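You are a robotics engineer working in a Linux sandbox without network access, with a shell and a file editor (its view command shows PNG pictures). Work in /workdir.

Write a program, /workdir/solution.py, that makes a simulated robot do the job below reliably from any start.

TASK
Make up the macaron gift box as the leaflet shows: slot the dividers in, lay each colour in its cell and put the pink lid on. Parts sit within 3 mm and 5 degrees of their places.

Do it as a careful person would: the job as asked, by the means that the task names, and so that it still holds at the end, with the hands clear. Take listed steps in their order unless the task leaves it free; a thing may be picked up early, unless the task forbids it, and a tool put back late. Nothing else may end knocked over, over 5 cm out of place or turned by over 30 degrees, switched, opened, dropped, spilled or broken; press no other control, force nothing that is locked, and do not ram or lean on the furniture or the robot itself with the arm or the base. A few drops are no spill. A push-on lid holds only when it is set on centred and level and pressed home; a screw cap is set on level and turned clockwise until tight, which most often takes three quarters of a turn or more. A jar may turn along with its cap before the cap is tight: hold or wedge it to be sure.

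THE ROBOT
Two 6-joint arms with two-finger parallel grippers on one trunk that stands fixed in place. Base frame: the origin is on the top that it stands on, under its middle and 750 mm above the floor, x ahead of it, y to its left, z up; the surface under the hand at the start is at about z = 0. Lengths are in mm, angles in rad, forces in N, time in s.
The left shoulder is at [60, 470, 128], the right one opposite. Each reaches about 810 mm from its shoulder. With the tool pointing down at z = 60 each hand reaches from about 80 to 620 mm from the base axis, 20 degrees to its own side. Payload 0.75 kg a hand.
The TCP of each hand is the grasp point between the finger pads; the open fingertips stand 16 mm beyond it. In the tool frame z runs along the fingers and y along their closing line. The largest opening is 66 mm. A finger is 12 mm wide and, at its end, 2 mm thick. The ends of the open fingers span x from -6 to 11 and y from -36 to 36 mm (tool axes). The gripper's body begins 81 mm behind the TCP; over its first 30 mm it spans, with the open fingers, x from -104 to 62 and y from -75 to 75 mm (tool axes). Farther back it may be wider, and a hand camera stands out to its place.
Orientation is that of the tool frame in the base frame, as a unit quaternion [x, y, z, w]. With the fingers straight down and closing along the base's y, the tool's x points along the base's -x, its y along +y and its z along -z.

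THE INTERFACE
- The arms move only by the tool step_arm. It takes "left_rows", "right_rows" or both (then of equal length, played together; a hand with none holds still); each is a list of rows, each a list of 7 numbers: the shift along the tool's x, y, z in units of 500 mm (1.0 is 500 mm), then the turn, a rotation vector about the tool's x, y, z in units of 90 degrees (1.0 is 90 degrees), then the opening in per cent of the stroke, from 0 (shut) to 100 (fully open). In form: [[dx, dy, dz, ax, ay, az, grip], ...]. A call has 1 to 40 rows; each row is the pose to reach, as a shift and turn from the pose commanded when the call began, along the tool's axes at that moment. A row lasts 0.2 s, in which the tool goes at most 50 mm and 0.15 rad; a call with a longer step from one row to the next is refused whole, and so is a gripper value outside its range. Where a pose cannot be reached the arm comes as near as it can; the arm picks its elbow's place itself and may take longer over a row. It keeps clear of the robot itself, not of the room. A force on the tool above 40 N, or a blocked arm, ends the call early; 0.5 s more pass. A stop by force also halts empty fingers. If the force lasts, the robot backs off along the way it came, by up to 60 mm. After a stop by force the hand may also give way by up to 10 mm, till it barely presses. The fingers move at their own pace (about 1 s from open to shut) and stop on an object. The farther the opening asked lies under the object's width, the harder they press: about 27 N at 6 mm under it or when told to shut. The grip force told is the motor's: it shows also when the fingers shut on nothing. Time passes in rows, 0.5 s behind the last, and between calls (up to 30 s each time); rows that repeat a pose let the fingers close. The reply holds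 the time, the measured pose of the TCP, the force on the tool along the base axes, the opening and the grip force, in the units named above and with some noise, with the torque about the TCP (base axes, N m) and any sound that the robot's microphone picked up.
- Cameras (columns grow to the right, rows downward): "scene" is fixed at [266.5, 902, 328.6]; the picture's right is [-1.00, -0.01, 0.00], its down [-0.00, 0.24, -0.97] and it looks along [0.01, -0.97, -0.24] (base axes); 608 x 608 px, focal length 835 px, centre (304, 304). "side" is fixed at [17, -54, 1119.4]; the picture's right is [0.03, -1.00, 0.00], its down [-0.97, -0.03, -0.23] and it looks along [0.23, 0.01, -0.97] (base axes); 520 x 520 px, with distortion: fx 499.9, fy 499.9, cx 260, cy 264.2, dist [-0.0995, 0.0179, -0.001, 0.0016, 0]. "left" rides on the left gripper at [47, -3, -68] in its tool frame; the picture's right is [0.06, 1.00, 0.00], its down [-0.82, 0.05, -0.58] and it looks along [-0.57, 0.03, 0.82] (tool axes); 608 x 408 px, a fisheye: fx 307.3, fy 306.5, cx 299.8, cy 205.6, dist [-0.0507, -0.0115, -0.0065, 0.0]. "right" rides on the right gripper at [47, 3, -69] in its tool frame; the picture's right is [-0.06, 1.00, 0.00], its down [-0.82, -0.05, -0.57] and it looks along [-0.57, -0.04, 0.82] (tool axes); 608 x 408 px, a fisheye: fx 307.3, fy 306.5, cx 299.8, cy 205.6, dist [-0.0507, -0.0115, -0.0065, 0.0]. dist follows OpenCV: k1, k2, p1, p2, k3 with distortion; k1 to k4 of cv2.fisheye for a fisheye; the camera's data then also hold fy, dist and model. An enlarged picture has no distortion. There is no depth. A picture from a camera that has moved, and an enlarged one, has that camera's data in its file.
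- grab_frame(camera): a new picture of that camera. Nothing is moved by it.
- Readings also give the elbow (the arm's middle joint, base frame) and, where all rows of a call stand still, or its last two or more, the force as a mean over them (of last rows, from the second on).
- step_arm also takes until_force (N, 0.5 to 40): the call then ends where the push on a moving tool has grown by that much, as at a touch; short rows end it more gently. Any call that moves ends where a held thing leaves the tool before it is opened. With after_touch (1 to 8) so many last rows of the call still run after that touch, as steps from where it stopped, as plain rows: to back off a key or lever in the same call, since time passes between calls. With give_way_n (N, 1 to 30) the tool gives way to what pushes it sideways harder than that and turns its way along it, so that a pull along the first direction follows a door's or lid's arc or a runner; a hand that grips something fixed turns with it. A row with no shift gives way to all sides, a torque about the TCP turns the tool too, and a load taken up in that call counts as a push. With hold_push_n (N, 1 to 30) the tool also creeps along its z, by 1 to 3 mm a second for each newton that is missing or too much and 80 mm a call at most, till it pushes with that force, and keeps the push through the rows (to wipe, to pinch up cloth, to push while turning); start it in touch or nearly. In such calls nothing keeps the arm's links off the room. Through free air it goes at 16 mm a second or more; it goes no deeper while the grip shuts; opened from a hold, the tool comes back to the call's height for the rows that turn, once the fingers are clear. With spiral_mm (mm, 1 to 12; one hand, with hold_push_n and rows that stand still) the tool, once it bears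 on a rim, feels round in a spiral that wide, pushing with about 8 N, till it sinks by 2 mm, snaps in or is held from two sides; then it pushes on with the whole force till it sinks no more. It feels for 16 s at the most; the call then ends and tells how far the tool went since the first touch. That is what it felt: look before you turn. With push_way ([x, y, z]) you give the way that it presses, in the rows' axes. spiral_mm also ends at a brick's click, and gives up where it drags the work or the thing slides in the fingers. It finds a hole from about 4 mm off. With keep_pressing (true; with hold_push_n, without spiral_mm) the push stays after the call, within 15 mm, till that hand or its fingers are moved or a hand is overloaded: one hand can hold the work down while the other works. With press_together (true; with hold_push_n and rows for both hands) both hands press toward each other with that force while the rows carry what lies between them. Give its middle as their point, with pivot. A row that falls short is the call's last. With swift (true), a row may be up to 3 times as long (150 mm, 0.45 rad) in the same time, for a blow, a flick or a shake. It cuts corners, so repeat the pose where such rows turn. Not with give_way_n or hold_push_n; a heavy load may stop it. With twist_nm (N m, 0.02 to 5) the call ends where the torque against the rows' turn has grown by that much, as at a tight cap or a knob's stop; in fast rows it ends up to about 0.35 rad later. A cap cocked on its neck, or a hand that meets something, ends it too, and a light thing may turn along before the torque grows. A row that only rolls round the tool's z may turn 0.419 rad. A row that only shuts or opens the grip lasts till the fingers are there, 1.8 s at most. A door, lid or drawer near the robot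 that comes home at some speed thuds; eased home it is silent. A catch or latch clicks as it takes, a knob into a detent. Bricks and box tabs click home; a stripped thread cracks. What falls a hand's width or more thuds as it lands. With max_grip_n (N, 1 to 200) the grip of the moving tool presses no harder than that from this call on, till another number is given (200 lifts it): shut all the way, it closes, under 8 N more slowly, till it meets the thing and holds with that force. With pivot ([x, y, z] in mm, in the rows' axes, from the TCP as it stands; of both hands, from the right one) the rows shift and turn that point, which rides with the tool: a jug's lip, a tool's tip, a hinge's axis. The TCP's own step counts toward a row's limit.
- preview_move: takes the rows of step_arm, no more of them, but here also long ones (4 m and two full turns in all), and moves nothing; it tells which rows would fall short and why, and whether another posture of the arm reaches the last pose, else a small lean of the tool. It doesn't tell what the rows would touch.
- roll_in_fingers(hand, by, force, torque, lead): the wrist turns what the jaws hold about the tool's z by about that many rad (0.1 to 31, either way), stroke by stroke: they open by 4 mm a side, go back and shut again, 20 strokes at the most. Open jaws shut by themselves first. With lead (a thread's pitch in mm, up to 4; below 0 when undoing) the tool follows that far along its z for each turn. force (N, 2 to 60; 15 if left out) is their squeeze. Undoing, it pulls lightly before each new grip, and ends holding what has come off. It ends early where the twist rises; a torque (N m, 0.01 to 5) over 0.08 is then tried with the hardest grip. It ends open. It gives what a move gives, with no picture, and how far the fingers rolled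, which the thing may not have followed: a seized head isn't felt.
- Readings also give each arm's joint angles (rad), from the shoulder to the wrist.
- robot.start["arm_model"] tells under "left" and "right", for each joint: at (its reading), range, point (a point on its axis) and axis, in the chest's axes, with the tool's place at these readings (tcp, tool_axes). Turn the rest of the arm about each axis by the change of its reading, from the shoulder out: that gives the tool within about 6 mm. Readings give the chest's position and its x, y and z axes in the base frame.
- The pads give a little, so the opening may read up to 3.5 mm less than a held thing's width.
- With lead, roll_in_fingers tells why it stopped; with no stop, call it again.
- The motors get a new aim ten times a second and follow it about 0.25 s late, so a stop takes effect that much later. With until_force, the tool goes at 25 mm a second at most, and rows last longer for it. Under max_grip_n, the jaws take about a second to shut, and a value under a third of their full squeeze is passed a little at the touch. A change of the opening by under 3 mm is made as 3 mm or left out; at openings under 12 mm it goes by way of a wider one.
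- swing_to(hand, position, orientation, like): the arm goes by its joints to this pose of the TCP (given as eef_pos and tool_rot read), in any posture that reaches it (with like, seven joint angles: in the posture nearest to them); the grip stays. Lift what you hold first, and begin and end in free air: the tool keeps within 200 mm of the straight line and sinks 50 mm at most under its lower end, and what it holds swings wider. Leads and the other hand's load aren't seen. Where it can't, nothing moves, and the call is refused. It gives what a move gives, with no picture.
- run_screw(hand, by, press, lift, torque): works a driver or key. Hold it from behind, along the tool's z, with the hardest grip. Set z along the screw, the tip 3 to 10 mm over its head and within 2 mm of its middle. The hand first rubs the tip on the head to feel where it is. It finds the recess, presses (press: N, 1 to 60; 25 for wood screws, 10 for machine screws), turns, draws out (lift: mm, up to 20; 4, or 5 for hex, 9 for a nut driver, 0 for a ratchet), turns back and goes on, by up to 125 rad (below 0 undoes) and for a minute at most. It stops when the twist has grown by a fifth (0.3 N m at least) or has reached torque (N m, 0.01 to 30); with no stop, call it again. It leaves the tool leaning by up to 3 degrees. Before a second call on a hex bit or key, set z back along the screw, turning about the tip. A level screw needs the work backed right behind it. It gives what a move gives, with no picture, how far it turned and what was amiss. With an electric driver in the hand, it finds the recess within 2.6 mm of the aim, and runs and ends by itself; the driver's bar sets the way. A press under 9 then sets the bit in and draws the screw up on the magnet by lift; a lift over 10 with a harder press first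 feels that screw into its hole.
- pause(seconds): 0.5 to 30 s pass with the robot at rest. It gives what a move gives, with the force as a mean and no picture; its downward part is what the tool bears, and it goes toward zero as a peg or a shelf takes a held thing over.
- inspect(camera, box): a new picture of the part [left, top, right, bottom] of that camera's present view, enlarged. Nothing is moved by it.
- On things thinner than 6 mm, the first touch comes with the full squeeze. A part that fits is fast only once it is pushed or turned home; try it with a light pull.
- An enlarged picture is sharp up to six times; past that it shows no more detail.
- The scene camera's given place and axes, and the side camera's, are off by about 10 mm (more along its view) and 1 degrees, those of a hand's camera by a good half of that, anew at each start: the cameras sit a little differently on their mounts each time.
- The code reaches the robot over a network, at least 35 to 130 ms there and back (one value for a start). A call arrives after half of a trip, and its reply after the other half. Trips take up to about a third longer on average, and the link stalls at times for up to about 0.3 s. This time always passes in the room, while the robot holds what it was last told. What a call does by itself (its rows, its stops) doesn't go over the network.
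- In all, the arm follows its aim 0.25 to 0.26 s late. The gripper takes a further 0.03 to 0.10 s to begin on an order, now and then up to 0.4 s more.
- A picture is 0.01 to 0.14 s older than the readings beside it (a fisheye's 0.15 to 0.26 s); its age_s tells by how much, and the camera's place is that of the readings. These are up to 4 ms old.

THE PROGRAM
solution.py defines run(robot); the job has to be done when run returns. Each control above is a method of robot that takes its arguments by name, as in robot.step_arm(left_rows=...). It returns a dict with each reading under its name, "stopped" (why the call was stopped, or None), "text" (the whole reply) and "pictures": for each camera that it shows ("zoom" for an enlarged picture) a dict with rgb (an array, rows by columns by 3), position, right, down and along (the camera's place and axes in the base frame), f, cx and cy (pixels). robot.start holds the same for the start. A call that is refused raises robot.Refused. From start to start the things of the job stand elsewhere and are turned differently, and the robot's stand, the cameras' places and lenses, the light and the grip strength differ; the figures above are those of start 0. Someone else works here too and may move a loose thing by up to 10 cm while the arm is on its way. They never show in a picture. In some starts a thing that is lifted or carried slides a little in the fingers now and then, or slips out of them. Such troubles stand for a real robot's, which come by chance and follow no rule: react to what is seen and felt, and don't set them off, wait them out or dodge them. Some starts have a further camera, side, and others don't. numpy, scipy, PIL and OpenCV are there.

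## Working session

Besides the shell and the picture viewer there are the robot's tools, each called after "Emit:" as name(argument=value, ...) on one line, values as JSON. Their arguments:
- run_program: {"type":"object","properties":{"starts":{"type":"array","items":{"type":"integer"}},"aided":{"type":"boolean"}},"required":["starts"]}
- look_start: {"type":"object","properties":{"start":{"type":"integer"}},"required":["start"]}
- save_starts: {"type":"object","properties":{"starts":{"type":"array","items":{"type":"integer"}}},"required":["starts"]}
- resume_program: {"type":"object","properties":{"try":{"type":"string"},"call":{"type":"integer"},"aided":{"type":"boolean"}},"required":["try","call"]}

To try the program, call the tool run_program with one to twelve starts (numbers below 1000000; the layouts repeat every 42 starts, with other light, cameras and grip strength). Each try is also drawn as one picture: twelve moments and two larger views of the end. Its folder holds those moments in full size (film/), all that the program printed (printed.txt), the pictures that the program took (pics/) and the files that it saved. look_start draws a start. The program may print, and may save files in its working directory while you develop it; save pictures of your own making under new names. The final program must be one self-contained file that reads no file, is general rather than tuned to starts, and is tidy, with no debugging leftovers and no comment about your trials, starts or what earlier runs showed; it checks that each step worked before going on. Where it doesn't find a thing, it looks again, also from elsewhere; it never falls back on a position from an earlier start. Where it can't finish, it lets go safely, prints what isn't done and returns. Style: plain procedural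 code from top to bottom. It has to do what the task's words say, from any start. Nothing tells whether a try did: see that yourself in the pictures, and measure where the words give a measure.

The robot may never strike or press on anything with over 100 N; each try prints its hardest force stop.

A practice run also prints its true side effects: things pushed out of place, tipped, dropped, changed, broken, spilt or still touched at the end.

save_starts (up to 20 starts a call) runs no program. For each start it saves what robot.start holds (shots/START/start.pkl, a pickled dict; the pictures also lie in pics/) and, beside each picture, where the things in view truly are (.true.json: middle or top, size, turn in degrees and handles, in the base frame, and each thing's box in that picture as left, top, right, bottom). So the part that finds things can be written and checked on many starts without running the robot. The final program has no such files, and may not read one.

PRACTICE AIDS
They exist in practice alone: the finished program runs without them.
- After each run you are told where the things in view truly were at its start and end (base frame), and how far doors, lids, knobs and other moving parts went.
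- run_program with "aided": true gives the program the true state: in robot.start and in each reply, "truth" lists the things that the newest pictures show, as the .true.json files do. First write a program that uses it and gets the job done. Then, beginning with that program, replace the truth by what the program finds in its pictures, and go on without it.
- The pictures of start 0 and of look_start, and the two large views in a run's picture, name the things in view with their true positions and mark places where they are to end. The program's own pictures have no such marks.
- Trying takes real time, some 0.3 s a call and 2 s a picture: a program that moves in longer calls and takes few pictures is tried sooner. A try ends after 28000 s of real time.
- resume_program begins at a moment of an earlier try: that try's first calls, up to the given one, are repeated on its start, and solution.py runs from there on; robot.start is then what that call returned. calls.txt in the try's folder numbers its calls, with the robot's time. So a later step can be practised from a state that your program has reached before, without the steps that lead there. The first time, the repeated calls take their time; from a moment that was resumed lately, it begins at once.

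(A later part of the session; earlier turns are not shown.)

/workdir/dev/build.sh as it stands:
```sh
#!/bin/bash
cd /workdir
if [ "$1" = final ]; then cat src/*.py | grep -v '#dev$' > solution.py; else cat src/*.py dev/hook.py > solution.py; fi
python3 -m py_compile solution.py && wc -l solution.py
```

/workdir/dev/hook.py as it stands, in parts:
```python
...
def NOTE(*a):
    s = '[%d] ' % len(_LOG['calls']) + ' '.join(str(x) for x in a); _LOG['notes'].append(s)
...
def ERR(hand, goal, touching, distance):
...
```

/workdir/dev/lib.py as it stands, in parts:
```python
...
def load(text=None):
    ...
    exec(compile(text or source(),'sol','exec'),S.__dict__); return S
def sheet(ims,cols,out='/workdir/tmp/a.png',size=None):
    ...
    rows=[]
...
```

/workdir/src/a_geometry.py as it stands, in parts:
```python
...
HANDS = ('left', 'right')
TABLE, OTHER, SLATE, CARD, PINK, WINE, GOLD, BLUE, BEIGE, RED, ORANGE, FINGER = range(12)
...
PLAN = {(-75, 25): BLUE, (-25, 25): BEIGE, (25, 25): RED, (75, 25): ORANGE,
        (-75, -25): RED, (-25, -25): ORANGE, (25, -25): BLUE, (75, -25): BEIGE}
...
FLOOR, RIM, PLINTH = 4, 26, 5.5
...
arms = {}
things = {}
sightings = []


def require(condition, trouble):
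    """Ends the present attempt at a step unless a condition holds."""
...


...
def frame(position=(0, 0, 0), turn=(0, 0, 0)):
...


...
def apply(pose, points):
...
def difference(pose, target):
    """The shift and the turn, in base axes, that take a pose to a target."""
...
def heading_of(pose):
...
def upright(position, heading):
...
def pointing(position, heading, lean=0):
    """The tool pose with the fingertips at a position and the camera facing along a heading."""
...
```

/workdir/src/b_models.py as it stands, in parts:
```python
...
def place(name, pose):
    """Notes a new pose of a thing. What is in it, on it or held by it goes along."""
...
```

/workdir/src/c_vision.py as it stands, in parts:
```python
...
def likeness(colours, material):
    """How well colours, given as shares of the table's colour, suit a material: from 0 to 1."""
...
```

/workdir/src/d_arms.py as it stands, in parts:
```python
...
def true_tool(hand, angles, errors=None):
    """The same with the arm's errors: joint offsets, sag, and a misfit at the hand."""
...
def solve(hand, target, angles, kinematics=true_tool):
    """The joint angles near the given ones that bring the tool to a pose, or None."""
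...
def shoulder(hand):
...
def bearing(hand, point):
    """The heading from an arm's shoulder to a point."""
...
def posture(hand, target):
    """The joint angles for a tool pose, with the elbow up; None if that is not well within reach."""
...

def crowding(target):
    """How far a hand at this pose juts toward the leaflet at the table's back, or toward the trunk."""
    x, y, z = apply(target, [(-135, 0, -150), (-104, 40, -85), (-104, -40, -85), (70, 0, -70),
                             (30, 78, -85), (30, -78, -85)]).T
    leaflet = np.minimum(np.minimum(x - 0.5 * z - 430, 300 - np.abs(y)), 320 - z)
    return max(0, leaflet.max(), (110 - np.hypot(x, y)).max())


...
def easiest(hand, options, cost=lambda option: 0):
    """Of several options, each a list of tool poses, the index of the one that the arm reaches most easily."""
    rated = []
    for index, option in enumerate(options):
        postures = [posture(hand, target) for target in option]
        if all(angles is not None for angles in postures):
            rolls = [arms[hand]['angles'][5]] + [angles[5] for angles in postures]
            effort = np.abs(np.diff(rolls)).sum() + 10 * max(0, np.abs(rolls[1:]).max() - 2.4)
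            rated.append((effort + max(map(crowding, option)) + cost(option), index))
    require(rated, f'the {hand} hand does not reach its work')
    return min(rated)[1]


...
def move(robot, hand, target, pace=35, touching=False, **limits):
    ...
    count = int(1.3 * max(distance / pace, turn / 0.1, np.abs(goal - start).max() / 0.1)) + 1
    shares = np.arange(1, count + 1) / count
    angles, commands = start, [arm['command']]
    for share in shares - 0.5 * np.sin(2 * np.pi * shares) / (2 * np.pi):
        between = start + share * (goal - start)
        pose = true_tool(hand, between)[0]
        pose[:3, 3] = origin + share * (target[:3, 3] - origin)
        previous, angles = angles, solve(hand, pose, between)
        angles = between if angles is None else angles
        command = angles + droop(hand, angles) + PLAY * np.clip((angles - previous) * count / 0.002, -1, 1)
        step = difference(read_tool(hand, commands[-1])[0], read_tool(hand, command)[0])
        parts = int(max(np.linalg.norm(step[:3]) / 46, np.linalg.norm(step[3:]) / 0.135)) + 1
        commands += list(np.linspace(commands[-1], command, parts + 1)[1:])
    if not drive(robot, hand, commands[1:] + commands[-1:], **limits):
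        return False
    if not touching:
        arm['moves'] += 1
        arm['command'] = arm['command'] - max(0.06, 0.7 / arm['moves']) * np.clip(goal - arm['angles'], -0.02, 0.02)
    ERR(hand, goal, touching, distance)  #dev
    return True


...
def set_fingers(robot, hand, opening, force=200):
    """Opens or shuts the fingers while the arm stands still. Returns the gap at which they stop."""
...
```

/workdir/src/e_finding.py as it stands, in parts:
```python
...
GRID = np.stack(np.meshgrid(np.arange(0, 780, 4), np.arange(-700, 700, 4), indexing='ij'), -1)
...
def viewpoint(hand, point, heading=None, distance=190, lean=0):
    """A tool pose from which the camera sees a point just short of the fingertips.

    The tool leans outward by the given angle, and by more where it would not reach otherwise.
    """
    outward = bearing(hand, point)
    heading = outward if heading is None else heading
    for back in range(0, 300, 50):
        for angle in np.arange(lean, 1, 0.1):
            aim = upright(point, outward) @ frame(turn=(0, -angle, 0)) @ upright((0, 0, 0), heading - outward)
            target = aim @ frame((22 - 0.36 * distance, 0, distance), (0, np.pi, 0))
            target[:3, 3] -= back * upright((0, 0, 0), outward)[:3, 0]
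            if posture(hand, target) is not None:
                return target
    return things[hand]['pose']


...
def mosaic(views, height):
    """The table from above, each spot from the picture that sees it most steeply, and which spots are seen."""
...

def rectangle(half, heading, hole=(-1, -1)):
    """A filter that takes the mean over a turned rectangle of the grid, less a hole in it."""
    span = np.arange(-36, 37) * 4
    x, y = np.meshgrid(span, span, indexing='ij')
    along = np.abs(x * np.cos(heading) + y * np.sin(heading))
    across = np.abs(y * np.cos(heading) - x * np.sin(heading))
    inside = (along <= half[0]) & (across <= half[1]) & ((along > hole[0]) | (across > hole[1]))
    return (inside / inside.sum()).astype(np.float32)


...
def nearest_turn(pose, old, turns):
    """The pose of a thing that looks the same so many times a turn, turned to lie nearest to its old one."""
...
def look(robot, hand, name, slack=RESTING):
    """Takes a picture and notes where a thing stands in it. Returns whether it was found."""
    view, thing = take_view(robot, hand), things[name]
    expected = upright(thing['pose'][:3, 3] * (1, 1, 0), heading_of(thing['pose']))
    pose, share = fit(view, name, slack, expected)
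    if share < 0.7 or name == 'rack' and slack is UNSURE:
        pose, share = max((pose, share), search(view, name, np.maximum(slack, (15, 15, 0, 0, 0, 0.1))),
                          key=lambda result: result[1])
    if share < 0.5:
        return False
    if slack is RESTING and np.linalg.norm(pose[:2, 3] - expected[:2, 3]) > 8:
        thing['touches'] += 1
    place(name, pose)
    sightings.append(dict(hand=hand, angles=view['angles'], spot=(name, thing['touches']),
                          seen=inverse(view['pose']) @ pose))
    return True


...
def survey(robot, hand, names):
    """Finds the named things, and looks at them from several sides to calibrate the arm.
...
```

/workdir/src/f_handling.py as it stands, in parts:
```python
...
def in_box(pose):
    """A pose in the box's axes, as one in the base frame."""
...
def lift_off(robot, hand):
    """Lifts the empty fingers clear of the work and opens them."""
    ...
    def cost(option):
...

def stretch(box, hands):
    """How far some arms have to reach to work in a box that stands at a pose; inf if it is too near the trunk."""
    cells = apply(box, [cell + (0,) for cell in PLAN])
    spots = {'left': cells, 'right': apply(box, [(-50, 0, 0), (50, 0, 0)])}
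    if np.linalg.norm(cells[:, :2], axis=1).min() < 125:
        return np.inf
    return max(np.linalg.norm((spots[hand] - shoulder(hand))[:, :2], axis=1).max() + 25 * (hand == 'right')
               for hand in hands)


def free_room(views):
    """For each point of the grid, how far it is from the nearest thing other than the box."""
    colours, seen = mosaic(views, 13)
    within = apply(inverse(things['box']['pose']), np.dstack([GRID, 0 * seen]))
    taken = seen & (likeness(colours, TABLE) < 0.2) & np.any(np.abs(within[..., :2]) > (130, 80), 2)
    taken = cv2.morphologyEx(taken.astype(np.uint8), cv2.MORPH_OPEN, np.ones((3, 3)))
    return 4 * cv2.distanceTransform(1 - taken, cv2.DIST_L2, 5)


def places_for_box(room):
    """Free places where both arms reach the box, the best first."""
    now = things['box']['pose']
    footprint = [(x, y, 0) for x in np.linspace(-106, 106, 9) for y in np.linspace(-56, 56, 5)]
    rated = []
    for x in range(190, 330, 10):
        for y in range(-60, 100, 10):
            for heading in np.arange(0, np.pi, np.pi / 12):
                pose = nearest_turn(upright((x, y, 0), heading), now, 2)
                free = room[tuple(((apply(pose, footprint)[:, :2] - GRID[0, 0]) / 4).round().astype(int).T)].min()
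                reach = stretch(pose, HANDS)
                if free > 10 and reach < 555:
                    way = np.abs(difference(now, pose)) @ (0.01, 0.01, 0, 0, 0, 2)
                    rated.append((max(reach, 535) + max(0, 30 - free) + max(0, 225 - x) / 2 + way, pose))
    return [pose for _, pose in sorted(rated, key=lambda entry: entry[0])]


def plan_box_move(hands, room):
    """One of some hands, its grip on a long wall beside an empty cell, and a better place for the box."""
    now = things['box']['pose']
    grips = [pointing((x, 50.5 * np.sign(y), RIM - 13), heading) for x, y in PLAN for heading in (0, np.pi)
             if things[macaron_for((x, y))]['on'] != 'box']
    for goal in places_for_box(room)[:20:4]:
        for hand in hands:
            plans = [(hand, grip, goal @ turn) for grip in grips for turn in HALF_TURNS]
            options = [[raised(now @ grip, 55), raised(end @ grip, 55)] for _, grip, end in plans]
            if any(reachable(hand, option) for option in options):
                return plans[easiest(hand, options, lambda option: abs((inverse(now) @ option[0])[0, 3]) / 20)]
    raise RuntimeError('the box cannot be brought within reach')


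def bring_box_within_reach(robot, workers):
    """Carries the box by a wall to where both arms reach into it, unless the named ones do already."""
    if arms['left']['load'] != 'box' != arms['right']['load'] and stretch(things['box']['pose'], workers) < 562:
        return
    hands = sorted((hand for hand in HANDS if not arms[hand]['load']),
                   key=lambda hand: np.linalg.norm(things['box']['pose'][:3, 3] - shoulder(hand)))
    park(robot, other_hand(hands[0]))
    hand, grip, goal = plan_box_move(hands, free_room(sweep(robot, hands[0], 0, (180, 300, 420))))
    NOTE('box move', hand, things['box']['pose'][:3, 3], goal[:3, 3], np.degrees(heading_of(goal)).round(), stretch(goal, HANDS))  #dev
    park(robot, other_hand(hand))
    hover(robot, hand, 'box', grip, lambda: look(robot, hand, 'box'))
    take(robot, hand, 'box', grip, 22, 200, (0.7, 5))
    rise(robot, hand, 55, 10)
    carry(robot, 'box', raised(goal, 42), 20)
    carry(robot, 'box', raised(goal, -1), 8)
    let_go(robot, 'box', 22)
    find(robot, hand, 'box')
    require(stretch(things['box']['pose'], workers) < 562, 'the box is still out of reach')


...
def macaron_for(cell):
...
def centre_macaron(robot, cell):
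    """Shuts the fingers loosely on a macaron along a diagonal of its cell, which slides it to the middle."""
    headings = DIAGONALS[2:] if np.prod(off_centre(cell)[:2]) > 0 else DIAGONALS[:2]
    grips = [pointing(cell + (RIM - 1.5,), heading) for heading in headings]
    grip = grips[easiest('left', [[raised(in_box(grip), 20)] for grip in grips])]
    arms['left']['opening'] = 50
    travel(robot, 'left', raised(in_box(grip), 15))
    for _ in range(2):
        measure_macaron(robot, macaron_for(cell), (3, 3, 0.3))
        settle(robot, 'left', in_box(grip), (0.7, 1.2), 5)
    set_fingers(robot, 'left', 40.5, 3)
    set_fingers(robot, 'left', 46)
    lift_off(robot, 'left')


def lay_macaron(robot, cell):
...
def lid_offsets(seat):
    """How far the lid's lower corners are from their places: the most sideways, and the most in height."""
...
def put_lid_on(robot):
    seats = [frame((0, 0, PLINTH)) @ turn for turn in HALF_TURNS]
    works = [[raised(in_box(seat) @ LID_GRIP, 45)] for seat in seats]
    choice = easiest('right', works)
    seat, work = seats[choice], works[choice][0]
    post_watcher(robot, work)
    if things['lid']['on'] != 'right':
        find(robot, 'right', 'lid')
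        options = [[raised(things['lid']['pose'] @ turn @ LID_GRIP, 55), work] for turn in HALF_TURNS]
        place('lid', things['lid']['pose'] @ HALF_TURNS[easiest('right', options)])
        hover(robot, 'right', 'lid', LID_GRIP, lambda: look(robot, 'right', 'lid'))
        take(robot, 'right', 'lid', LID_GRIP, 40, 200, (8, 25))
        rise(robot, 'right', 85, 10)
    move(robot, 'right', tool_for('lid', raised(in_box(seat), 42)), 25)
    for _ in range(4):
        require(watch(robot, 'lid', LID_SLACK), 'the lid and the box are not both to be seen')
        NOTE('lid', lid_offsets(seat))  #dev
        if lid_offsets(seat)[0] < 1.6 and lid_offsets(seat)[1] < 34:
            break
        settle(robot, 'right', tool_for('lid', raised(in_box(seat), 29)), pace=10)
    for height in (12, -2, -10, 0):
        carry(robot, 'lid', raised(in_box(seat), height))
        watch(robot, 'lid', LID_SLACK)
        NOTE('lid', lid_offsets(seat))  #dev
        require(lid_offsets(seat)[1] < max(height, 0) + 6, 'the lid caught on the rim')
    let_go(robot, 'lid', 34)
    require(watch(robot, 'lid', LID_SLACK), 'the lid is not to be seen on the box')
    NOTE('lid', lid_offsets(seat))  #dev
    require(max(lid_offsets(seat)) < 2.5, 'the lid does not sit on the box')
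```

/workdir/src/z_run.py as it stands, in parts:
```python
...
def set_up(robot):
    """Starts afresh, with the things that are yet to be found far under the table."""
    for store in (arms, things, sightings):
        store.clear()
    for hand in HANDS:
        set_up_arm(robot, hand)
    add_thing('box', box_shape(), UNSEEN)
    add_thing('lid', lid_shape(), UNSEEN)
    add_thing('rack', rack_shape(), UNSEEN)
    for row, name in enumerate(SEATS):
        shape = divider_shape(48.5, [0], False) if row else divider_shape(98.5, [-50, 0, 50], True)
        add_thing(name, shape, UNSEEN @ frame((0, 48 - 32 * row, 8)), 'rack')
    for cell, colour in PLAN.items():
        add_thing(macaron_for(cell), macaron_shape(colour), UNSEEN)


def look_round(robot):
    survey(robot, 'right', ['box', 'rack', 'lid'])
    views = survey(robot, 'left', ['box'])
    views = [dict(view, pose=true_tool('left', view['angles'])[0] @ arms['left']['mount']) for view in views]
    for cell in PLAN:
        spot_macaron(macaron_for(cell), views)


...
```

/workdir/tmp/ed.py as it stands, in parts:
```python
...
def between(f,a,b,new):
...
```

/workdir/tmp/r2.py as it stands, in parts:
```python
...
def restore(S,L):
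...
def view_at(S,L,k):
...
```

View /workdir/tmp/a.png

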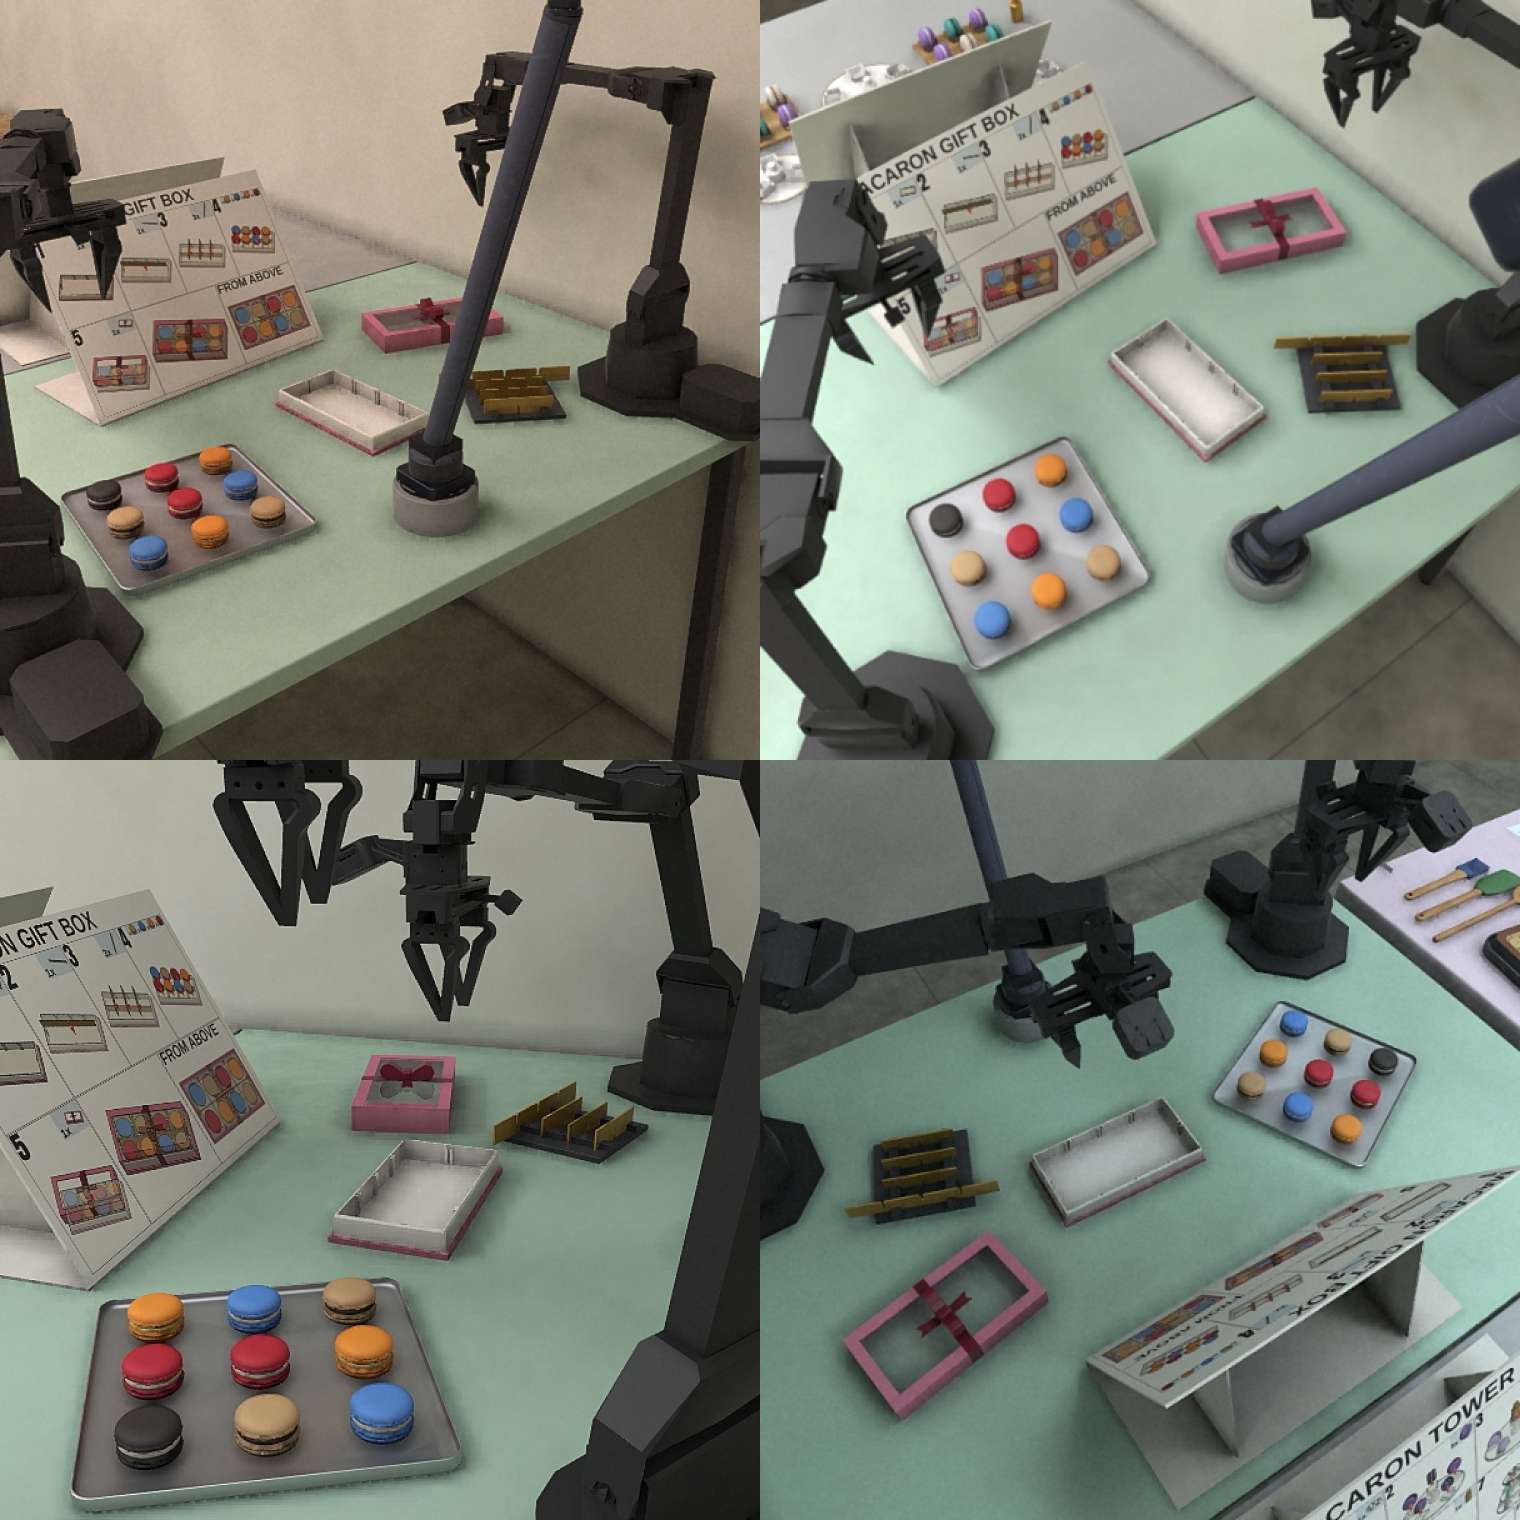

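```bash
cd /workdir && cat > tmp/t1.py <<'EOF'
import sys; sys.path.insert(0,'/workdir/tmp'); from r3 import *
import json
ims=[]
for run in ['016_start0','016_start1']+['017_start%d'%s for s in range(2,8)]:
    L=log(run); S=restore(load(),L)
    ks=[i+1 for i,(n,a,r,_) in enumerate(L['calls']) if a.get('camera')=='right'][:13]
    views=[view_at(S,L,k) for k in ks]
    col,seen=S.mosaic(views,0); t=(S.likeness(col,S.TABLE)>.5)&seen
    P=[]
    for i in range(55,140,2):
        js=np.flatnonzero(np.convolve(t[i],np.ones(3),'same')>2.5)
        if len(js) and seen[i,js[0]-4]: P.append((S.GRID[i,0,0],S.GRID[0,js[0]-1,1]))
    P=np.array(P); P=P[np.abs(P[:,1]-np.median(P[:,1]))<25] if len(P) else P
    el=np.array([r['right_elbow'] for n,a,r,_ in L['calls'] if 'right_elbow' in r])
    print(run,len(P),np.polyfit(P[:,0],P[:,1],1).round(3) if len(P)>3 else '','elbow min y',el[:,1].min())
    ims.append(np.clip(col*130,0,255).astype(np.uint8)[::-1,::-1,::-1])
sheet(ims,4,size=480)
R=[]
for s in range(32):
    T={}
    for f in glob.glob(f'shots/{s}/pics/*.true.json'):
        for x in json.load(open(f))['things']: T[(x['name'],tuple(x['centre']))]=x
    r=[]
    for (n,c),x in T.items():
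        if 'divider' in n and 'rack' not in n:
            a=np.radians(x['yaw']); r.append(max(np.hypot(c[0]+k*22*np.cos(a)-60,c[1]+k*22*np.sin(a)+470) for k in (-1,1)))
    R.append(int(min(r)))
print(sorted(R))
print({s:r for s,r in enumerate(R) if r<245})
EOF
python3 tmp/t1.py
```

```text
016_start0 43 [   0.   -644.14] elbow min y -556.9
016_start1 43 [  -0.01 -642.6 ] elbow min y -533.9
017_start2 43 [  -0.   -638.75] elbow min y -503.0
017_start3 43 [   0.01 -595.69] elbow min y -501.9
017_start4 43 [   0.   -596.18] elbow min y -517.1
017_start5 43 [  -0.02 -588.33] elbow min y -518.9
017_start6 43 [   0.01 -648.95] elbow min y -502.0
017_start7 43 [  -0. -636.] elbow min y -531.0
[168, 183, 184, 200, 204, 206, 207, 210, 217, 218, 223, 230, 231, 232, 234, 236, 239, 248, 250, 255, 261, 264, 265, 265, 272, 282, 296, 297, 299, 307, 343, 445]
{0: 206, 1: 200, 4: 234, 7: 204, 8: 223, 11: 232, 14: 218, 15: 184, 17: 230, 18: 207, 20: 217, 21: 210, 24: 239, 25: 183, 26: 231, 27: 168, 29: 236}
```

View /workdir/tmp/a.png

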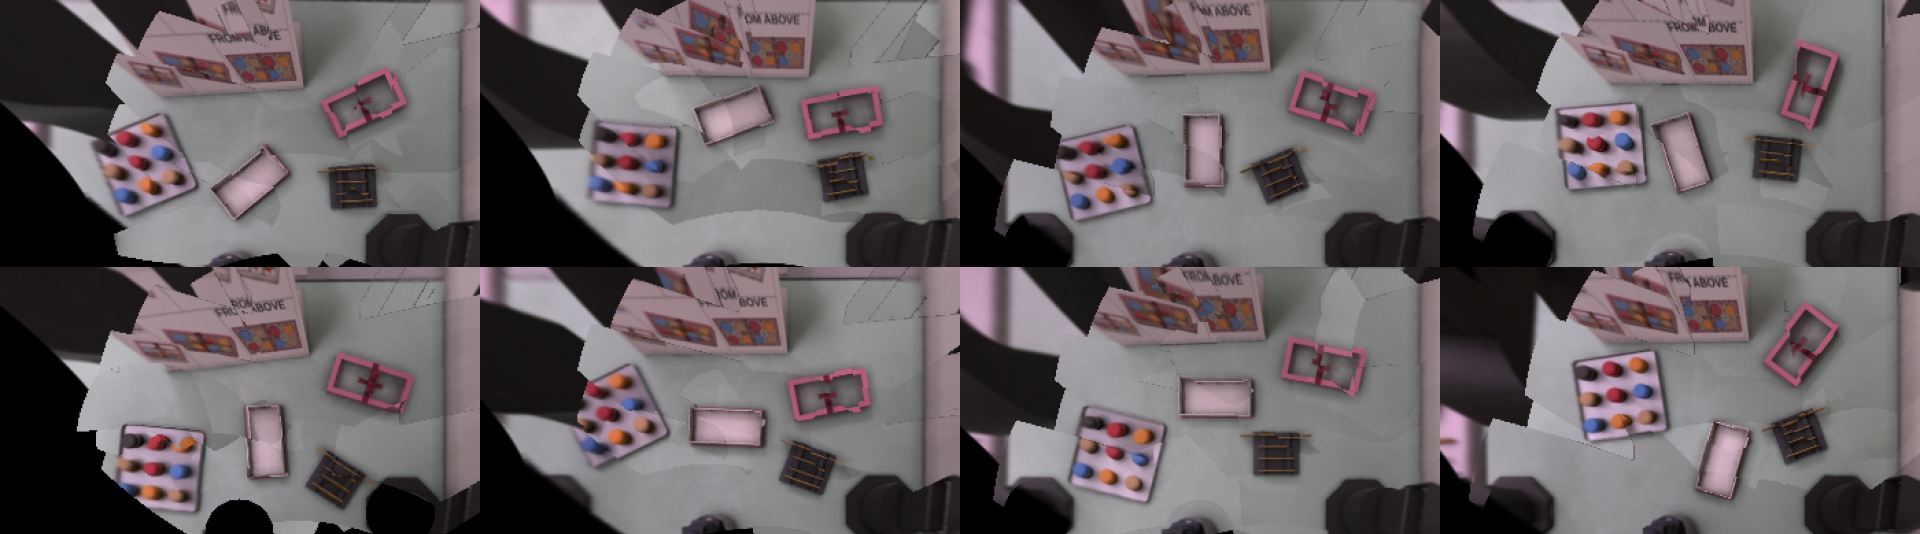

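```bash
cd /workdir && cat > tmp/e1.py <<'EOF'
import sys; sys.path.insert(0,'/workdir/tmp'); from ed import *
sub('a_geometry.py',"things = {}\n","things = {}\nroom = {}\n")
sub('d_arms.py','''def crowding(target):''','''def elbow_jut(hand, angles):
    """How much nearer than is safe an elbow comes to the wall on the right."""
    arm = arms[hand]
    swing, tilt = (frame(turn=arm['axes'][joint] * (angles - arm['first_angles'])[joint]) for joint in (0, 1))
    elbow = shoulder(hand) + apply(swing @ tilt, arm['points'][2] - shoulder(hand))
    return max(0, room['wall'] + 93 - elbow[1])


def off_the_wall(hand, angles):
    """The same joint angles, or ones with the hand so much farther out that the elbow clears the wall."""
    pose = true_tool(hand, angles)[0]
    outward = upright((0, 0, 0), bearing(hand, pose[:3, 3]))[:3, 0]
    while elbow_jut(hand, angles) > 0:
        pose = frame((0.5 + elbow_jut(hand, angles) / 2) * outward) @ pose
        angles, before = solve(hand, pose, angles), angles
        if angles is None:
            return before
    return angles


def crowding(target):''')
sub('d_arms.py',"rated.append((effort + max(map(crowding, option)) + cost(option), index))","squeeze = max(map(crowding, option)) + max(elbow_jut(hand, angles) for angles in postures) / 3\n            rated.append((effort + squeeze + cost(option), index))")
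sub('d_arms.py',"        angles = between if angles is None else angles\n","        angles = off_the_wall(hand, between if angles is None else angles)\n")
sub('d_arms.py',"np.clip(goal - arm['angles'], -0.02, 0.02)\n    ERR(hand, goal,","np.clip(angles - arm['angles'], -0.02, 0.02)\n    ERR(hand, angles,")
sub('e_finding.py','''    The tool leans outward by the given angle, and by more where it would not reach otherwise.
''','''    The tool leans outward by the given angle, or by the nearest one at which the arm gets there.
''')
sub('e_finding.py',"for angle in np.arange(lean, 1, 0.1):","for angle in sorted(np.arange(-0.5, 1, 0.1), key=lambda angle: abs(angle - lean)):")
sub('e_finding.py','''            if posture(hand, target) is not None:
                return target
''','''            angles = posture(hand, target)
            if angles is not None and not elbow_jut(hand, angles):
                return target
''')
sub('e_finding.py','''def rectangle(''','''def find_wall(views):
    """Notes where the table ends on the right, which is where the wall stands."""
    colours, seen = mosaic(views, 0)
    table = ((likeness(colours, TABLE) > 0.5) & seen)[(GRID[:, 0, 0] > 200) & (GRID[:, 0, 0] < 640)].mean(0)
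    across = GRID[0, :, 1]
    room['wall'] = across[(across < room['wall']) & (table < 0.25)].max(initial=-660)
    NOTE('wall', room['wall'])  #dev


def rectangle(''')
sub('z_run.py',"    survey(robot, 'right', ['box', 'rack', 'lid'])\n","    find_wall(survey(robot, 'right', ['box', 'rack', 'lid']))\n")
sub('z_run.py',"        store.clear()\n","        store.clear()\n    room['wall'] = shoulder_wall\n".replace("shoulder_wall","-570"))
between('f_handling.py','def stretch','def free_room','''def stretch(box, hands):
    """How far some arms have to reach to work in a box that stands at a pose."""
    spots = {'left': [cell + (0,) for cell in PLAN], 'right': [(-50, 0, 0), (50, 0, 0)]}
    return max(np.linalg.norm((apply(box, spots[hand]) - shoulder(hand))[:, :2], axis=1).max() for hand in hands)


def workable(box, hands, margin=0):
    """Whether a box at a pose is within the reach of some arms and leaves their hands room by the trunk."""
    nearest = np.linalg.norm(apply(box, [cell + (0,) for cell in PLAN])[:, :2], axis=1).min()
    return stretch(box, hands) < 562 - margin and nearest > 112 + margin


''')
between('f_handling.py','def places_for_box','def plan_box_move','''def places_for_box(spaces):
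    """Free places where both arms reach the box, the best first."""
    now = things['box']['pose']
    footprint = [(x, y, 0) for x in np.linspace(-106, 106, 9) for y in np.linspace(-56, 56, 5)]
    rated = []
    for x in range(170, 330, 10):
        for y in range(-60, 100, 10):
            for heading in np.arange(0, np.pi, np.pi / 12):
                pose = nearest_turn(upright((x, y, 0), heading), now, 2)
                free = spaces[tuple(((apply(pose, footprint)[:, :2] - GRID[0, 0]) / 4).round().astype(int).T)].min()
                if free > 10 and workable(pose, HANDS, 8):
                    reach = max(535, stretch(pose, ['left']), stretch(pose, ['right']) + 15)
                    way = np.abs(difference(now, pose)) @ (0.01, 0.01, 0, 0, 0, 2)
                    rated.append((reach + max(0, 30 - free) + 10 * (not workable(pose, HANDS, 20)) + way, pose))
    return [pose for _, pose in sorted(rated, key=lambda entry: entry[0])]


''')
sub('f_handling.py',"def plan_box_move(hands, room):","def plan_box_move(hands, spaces):")
sub('f_handling.py',"places_for_box(room)","places_for_box(spaces)")
sub('f_handling.py',"    if arms['left']['load'] != 'box' != arms['right']['load'] and stretch(things['box']['pose'], workers) < 562:\n","    if workable(things['box']['pose'], workers):\n")
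sub('f_handling.py',"require(stretch(things['box']['pose'], workers) < 562,","require(workable(things['box']['pose'], workers),")
sub('f_handling.py',"require(max(lid_offsets(seat)) < 2.5,","require(lid_offsets(seat)[0] < 6 and lid_offsets(seat)[1] < 3,")
sub('f_handling.py',"NOTE('lid', lid_offsets(seat))  #dev\n        if","NOTE('lid', np.array(lid_offsets(seat)))  #dev\n        if")
sub('f_handling.py',"NOTE('lid', lid_offsets(seat))  #dev\n        req","NOTE('lid', np.array(lid_offsets(seat)))  #dev\n        req")
sub('f_handling.py',"NOTE('lid', lid_offsets(seat))  #dev\n    req","NOTE('lid', np.array(lid_offsets(seat)))  #dev\n    req")
sub('f_handling.py',"""    set_fingers(robot, 'left', 46)
    lift_off(robot, 'left')
""","""    set_fingers(robot, 'left', 46)
    lift_off(robot, 'left')
    place(macaron_for(cell), in_box(frame(cell + (FLOOR,))))
""")
sub('e_finding.py',"        thing['touches'] += 1\n","        thing['touches'] += 1\n        NOTE('MOVED', name, (pose - expected)[:3, 3])  #dev\n")
EOF
python3 tmp/e1.py; dev/build.sh; cat > tmp/t1.py <<'EOF'
import sys; sys.path.insert(0,'/workdir/tmp'); from r3 import *
for run in ['016_start0','016_start1']+['017_start%d'%s for s in range(2,8)]:
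    L=log(run); S=restore(load(),L)
    ks=[i+1 for i,(n,a,r,_) in enumerate(L['calls']) if a.get('camera')=='right'][:4]
    views=[view_at(S,L,k) for k in ks]; S.find_wall(views)
    ks=[i+1 for i,(n,a,r,_) in enumerate(L['calls']) if a.get('camera')=='left'][:4]
    views+=[view_at(S,L,k) for k in ks]
    S.place('box',L['calls'][40][3]['box'][0]); p=S.places_for_box(S.free_room(views))[0]; print('   ',p[:2,3],np.degrees(S.heading_of(p)),S.stretch(p,['left']),S.stretch(p,['right']))
S.room['wall']=-590
for b in (.6,.9,1.3):
  print(b,[ (h,[r for r in range(140,300,2) if (a:=S.posture('right',S.pointing((60+r*np.cos(b),-470+r*np.sin(b),h),0))) is not None and not S.elbow_jut('right',a)][0]) for h in (20,32,48,75,110,190)])
EOF
python3 tmp/t1.py
```

```text
1512 solution.py
wall -648
    [210.  10.] 0.0 534.649417843132 520.0
wall -652
    [210.  10.] 0.0 534.51662275368 520.0538625950201
wall -644
    [210.  10.] 0.0 534.649417843132 520.0
wall -596
    [210.  10.] 0.0 534.8243169490332 519.9846632353689
wall -600
    [210.  10.] 0.0 534.5652813267992 519.9231096998864
wall -600
    [210.  10.] 0.0 534.8308517653035 519.815390306982
wall -652
    [210.  10.] 0.0 534.6560109079483 519.8307897768273
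wall -640
    [180.  20.] -45.0 543.3348779025732 532.0988000733754
0.6 [(20, 174), (32, 184), (48, 196), (75, 212), (110, 226), (190, 244)]
0.9 [(20, 186), (32, 196), (48, 206), (75, 224), (110, 240), (190, 258)]
1.3 [(20, 192), (32, 202), (48, 214), (75, 230), (110, 246), (190, 264)]
```

```bash
cd /workdir && wc -l src/*.py dev/hook.py && cat src/a_geometry.py src/b_models.py
```

```text
   97 src/a_geometry.py
  113 src/b_models.py
  228 src/c_vision.py
  268 src/d_arms.py
  256 src/e_finding.py
  454 src/f_handling.py
   62 src/z_run.py
   34 dev/hook.py
 1512 total
"""Makes up the macaron gift box: first the dividers, then the macarons, then the lid.

The hand cameras find the things by fitting solid models to the colour edges in their pictures,
and the same fits calibrate the arms. The right hand sets the dividers and the lid while the left
camera watches from the side. The left hand lays the macarons.

Lengths are in mm and angles in rad. A pose is a 4 x 4 matrix. The pose of a thing is that of the
middle of its foot, with x along its long side and z up.
"""
import cv2
import numpy as np
from scipy.optimize import least_squares
from scipy.spatial import ConvexHull
from scipy.spatial.transform import Rotation

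HANDS = ('left', 'right')
TABLE, OTHER, SLATE, CARD, PINK, WINE, GOLD, BLUE, BEIGE, RED, ORANGE, FINGER = range(12)

# The leaflet's plan: the middle of each cell in the box, and the colour that goes there.
PLAN = {(-75, 25): BLUE, (-25, 25): BEIGE, (25, 25): RED, (75, 25): ORANGE,
        (-75, -25): RED, (-25, -25): ORANGE, (25, -25): BLUE, (75, -25): BEIGE}
COLOUR_NAMES = {BLUE: 'blue', BEIGE: 'beige', RED: 'red', ORANGE: 'orange'}
FLOOR, RIM, PLINTH = 4, 26, 5.5
DIVIDER_HEIGHT, MACARON_HEIGHT, LID_HEIGHT = 23, 26, 31
FULL_GAP = 66
FINGERTIP = (3, 0, 16)
PLAY = np.array([5, 11, 7.8, 1.5, 1.6, 5.1]) / 1000

# Each material's chroma (log R/G, log B/G) against the table: two ends of a line and a tolerance.
TINTS = {TABLE: ((-0.03, -0.05), (0.02, 0.02), 0.06), SLATE: ((0.04, 0.09), (0.15, 0.2), 0.07),
         CARD: ((0.14, 0.0), (0.21, 0.12), 0.07), PINK: ((0.42, 0.1), (0.75, 0.3), 0.13),
         WINE: ((0.55, 0.12), (1.3, 0.36), 0.17), GOLD: ((0.28, -0.25), (0.5, -1.2), 0.13),
         BLUE: ((-0.15, 0.4), (-0.45, 0.65), 0.12), BEIGE: ((0.3, -0.14), (0.42, -0.33), 0.08),
         RED: ((0.95, 0.15), (1.6, 0.3), 0.16), ORANGE: ((0.52, -0.55), (0.85, -1.1), 0.13)}

arms = {}
things = {}
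room = {}
sightings = []


def require(condition, trouble):
    """Ends the present attempt at a step unless a condition holds."""
    if not condition:
        raise RuntimeError(trouble)


# ---------------------------------------------------------------- poses

def frame(position=(0, 0, 0), turn=(0, 0, 0)):
    pose = np.eye(4)
    pose[:3, :3] = cv2.Rodrigues(np.array(turn, float))[0]
    pose[:3, 3] = position
    return pose


def inverse(pose):
    back = np.eye(4)
    back[:3, :3] = pose[:3, :3].T
    back[:3, 3] = -pose[:3, :3].T @ pose[:3, 3]
    return back


def apply(pose, points):
    return np.asarray(points, float) @ pose[:3, :3].T + pose[:3, 3]


def twist(pose):
    """The shift and the rotation vector of a pose, as six numbers."""
    return np.r_[pose[:3, 3], Rotation.from_matrix(pose[:3, :3]).as_rotvec()]


def difference(pose, target):
    """The shift and the turn, in base axes, that take a pose to a target."""
    return np.r_[target[:3, 3] - pose[:3, 3], twist(target @ inverse(pose))[3:]]


def wrap(angle):
    return (angle + np.pi) % (2 * np.pi) - np.pi


def heading_of(pose):
    return np.arctan2(pose[1, 0], pose[0, 0])


def upright(position, heading):
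    return frame(position, (0, 0, heading))


def raised(pose, height):
    return frame((0, 0, height)) @ pose


def pointing(position, heading, lean=0):
    """The tool pose with the fingertips at a position and the camera facing along a heading."""
    return upright(position, heading) @ frame(turn=(0, np.pi - lean, 0)) @ inverse(frame(FINGERTIP))


# ---------------------------------------------------------------- solid models

def solid(corners, material, outlined=True):
    """A convex solid. The edges of an outlined one are looked for in the pictures."""
    corners = np.array(corners, float)
    hull = ConvexHull(corners)
    edges = [corners[np.intersect1d(hull.simplices[face], hull.simplices[other])]
             for face, others in enumerate(hull.neighbors) for other in others
             if outlined and other > face and hull.equations[face, :3] @ hull.equations[other, :3] < 0.9999]
    return dict(corners=corners, planes=np.unique(hull.equations.round(5), axis=0), edges=edges, material=material)


def prism(outline, axis, ends, material):
    return solid([np.insert(np.array(point, float), axis, end) for point in outline for end in ends], material)


def block(xs, ys, zs, material, outlined=True):
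    return solid([(x, y, z) for x in xs for y in ys for z in zs], material, outlined)


def shape_of(solids):
    most = max(len(part['planes']) for part in solids)
    corners = np.concatenate([part['corners'] for part in solids])
    centre = (corners.min(0) + corners.max(0)) / 2
    return dict(planes=np.array([np.resize(part['planes'], (most, 4)) for part in solids], np.float32),
                materials=np.array([part['material'] for part in solids]),
                edges=np.reshape([edge for part in solids for edge in part['edges']], (-1, 2, 3)),
                centre=centre, radius=np.linalg.norm(corners - centre, axis=1).max())


def box_shape():
    solids = [block((-101, 101), (-51, 51), (0, FLOOR), CARD, False)]
    for side in (-1, 1):
        for axis, across, along in ((0, 52, 102), (1, 102, 52)):
            wall = [(across - 3, 0), (across, 0), (across, RIM - 2.5), (across - 1.5, RIM), (across - 3, RIM)]
            solids.append(prism(np.multiply(wall, (side, 1)), axis, (1.5 - along, along - 1.5), CARD))
        solids.append(block((-105.7, 105.7), (side * 52, side * 55.7), (0, PLINTH), WINE))
        solids.append(block((side * 102, side * 105.7), (-52, 52), (0, PLINTH), WINE))
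    return shape_of(solids)


def rack_shape():
    rails = [block((side * 30, side * 42), (-62, 62), (7.2, 16), SLATE) for side in (-1, 1)]
    return shape_of([block((-65, 65), (-62, 62), (0, 7.2), SLATE)] + rails)


def divider_shape(half, slots, slots_up):
    """A strip with slots that open toward one of its long edges."""
    closed, bottom, neck, mouth = (0, 11.25, 20, 23) if slots_up else (23, 11.75, 3, 0)
    solids = [block((slot - 1.4, slot + 1.4), (-1, 1), (closed, bottom), GOLD) for slot in slots]
    bounds = [-half] + slots + [half]
    for start, end in zip(bounds, bounds[1:]):
        outline = []
        for bound, inward in ((start, 1), (end, -1)):
            inset = inward if bound in slots else 0
            outline += [(bound + 1.4 * inset, closed), (bound + 1.4 * inset, neck), (bound + 3.2 * inset, mouth)]
        solids.append(prism(outline, 1, (-1, 1), GOLD))
    return shape_of(solids)


def macaron_shape(colour):
    profile = ((13.5, 0), (18.1, 2.2), (20.2, 5.8), (20.2, 20.2), (18.1, 23.8), (13.5, 26))
    turns = np.linspace(0, 2 * np.pi, 20, endpoint=False)
    return shape_of([solid([(radius * np.cos(turn), radius * np.sin(turn), height)
                            for radius, height in profile for turn in turns], colour)])


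def lid_shape():
    top = (LID_HEIGHT - 1, LID_HEIGHT)
    solids = [block((-8, 8), (-55.7, 55.7), top, WINE), block((-8, 8), (-36, 36), (LID_HEIGHT, 53), OTHER, False),
              block((-91.8, 91.8), (-41.75, 41.75), (top[0] - 0.2, top[0]), OTHER, False)]
    for side in (-1, 1):
        for end in (-1, 1):
            solids.append(block((end * 8, end * 105.7), (side * 52.7, side * 55.7), (0, LID_HEIGHT), PINK))
            solids.append(block((end * 8, end * 105.7), (side * 41.75, side * 52.7), top, PINK))
        solids.append(block((side * 102.7, side * 105.7), (-52.7, 52.7), (0, LID_HEIGHT), PINK))
        solids.append(block((side * 91.8, side * 102.7), (-41.75, 41.75), top, PINK))
        solids.append(block((-8, 8), (side * 52.7, side * 55.7), (0, LID_HEIGHT), WINE))
    return shape_of(solids)


def finger_shape(side):
    """A finger in the tool's axes, with the face of its pad at y = 0."""
    tip = [(x, side * y, 16) for x in (-2, 8) for y in (0, 1.7)]
    neck = [(x, side * y, -16) for x in (-12.9, 14.7) for y in (2.9, 14.8)]
    knuckle = [(x, side * y, z) for x, y, z in ((-26, 7, -55), (18, 7, -55), (15, 36, -30), (18, 46, -55), (-26, 46, -55))]
    end = solid(tip + neck, FINGER)
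    end['edges'] = [edge for edge in end['edges'] if edge[:, 2].max() > 0]
    return shape_of([end, solid(neck + knuckle, FINGER, False)])


def hand_shape():
    return shape_of([block((-104, 20), (-75, 75), (-200, -85), FINGER, False)])


def add_thing(name, shape, pose, on=None):
    things[name] = dict(shape=shape, pose=pose, on=on, touches=0)


def place(name, pose):
    """Notes a new pose of a thing. What is in it, on it or held by it goes along."""
    change = pose @ inverse(things[name]['pose'])
    things[name]['pose'] = frame(pose[:3, 3], twist(pose)[3:])
    for other, thing in things.items():
        if thing['on'] == name:
            place(other, change @ thing['pose'])


def family(name):
    """A thing and all that goes along with it."""
    return [name] + [member for other in things if things[other]['on'] == name for member in family(other)]
```

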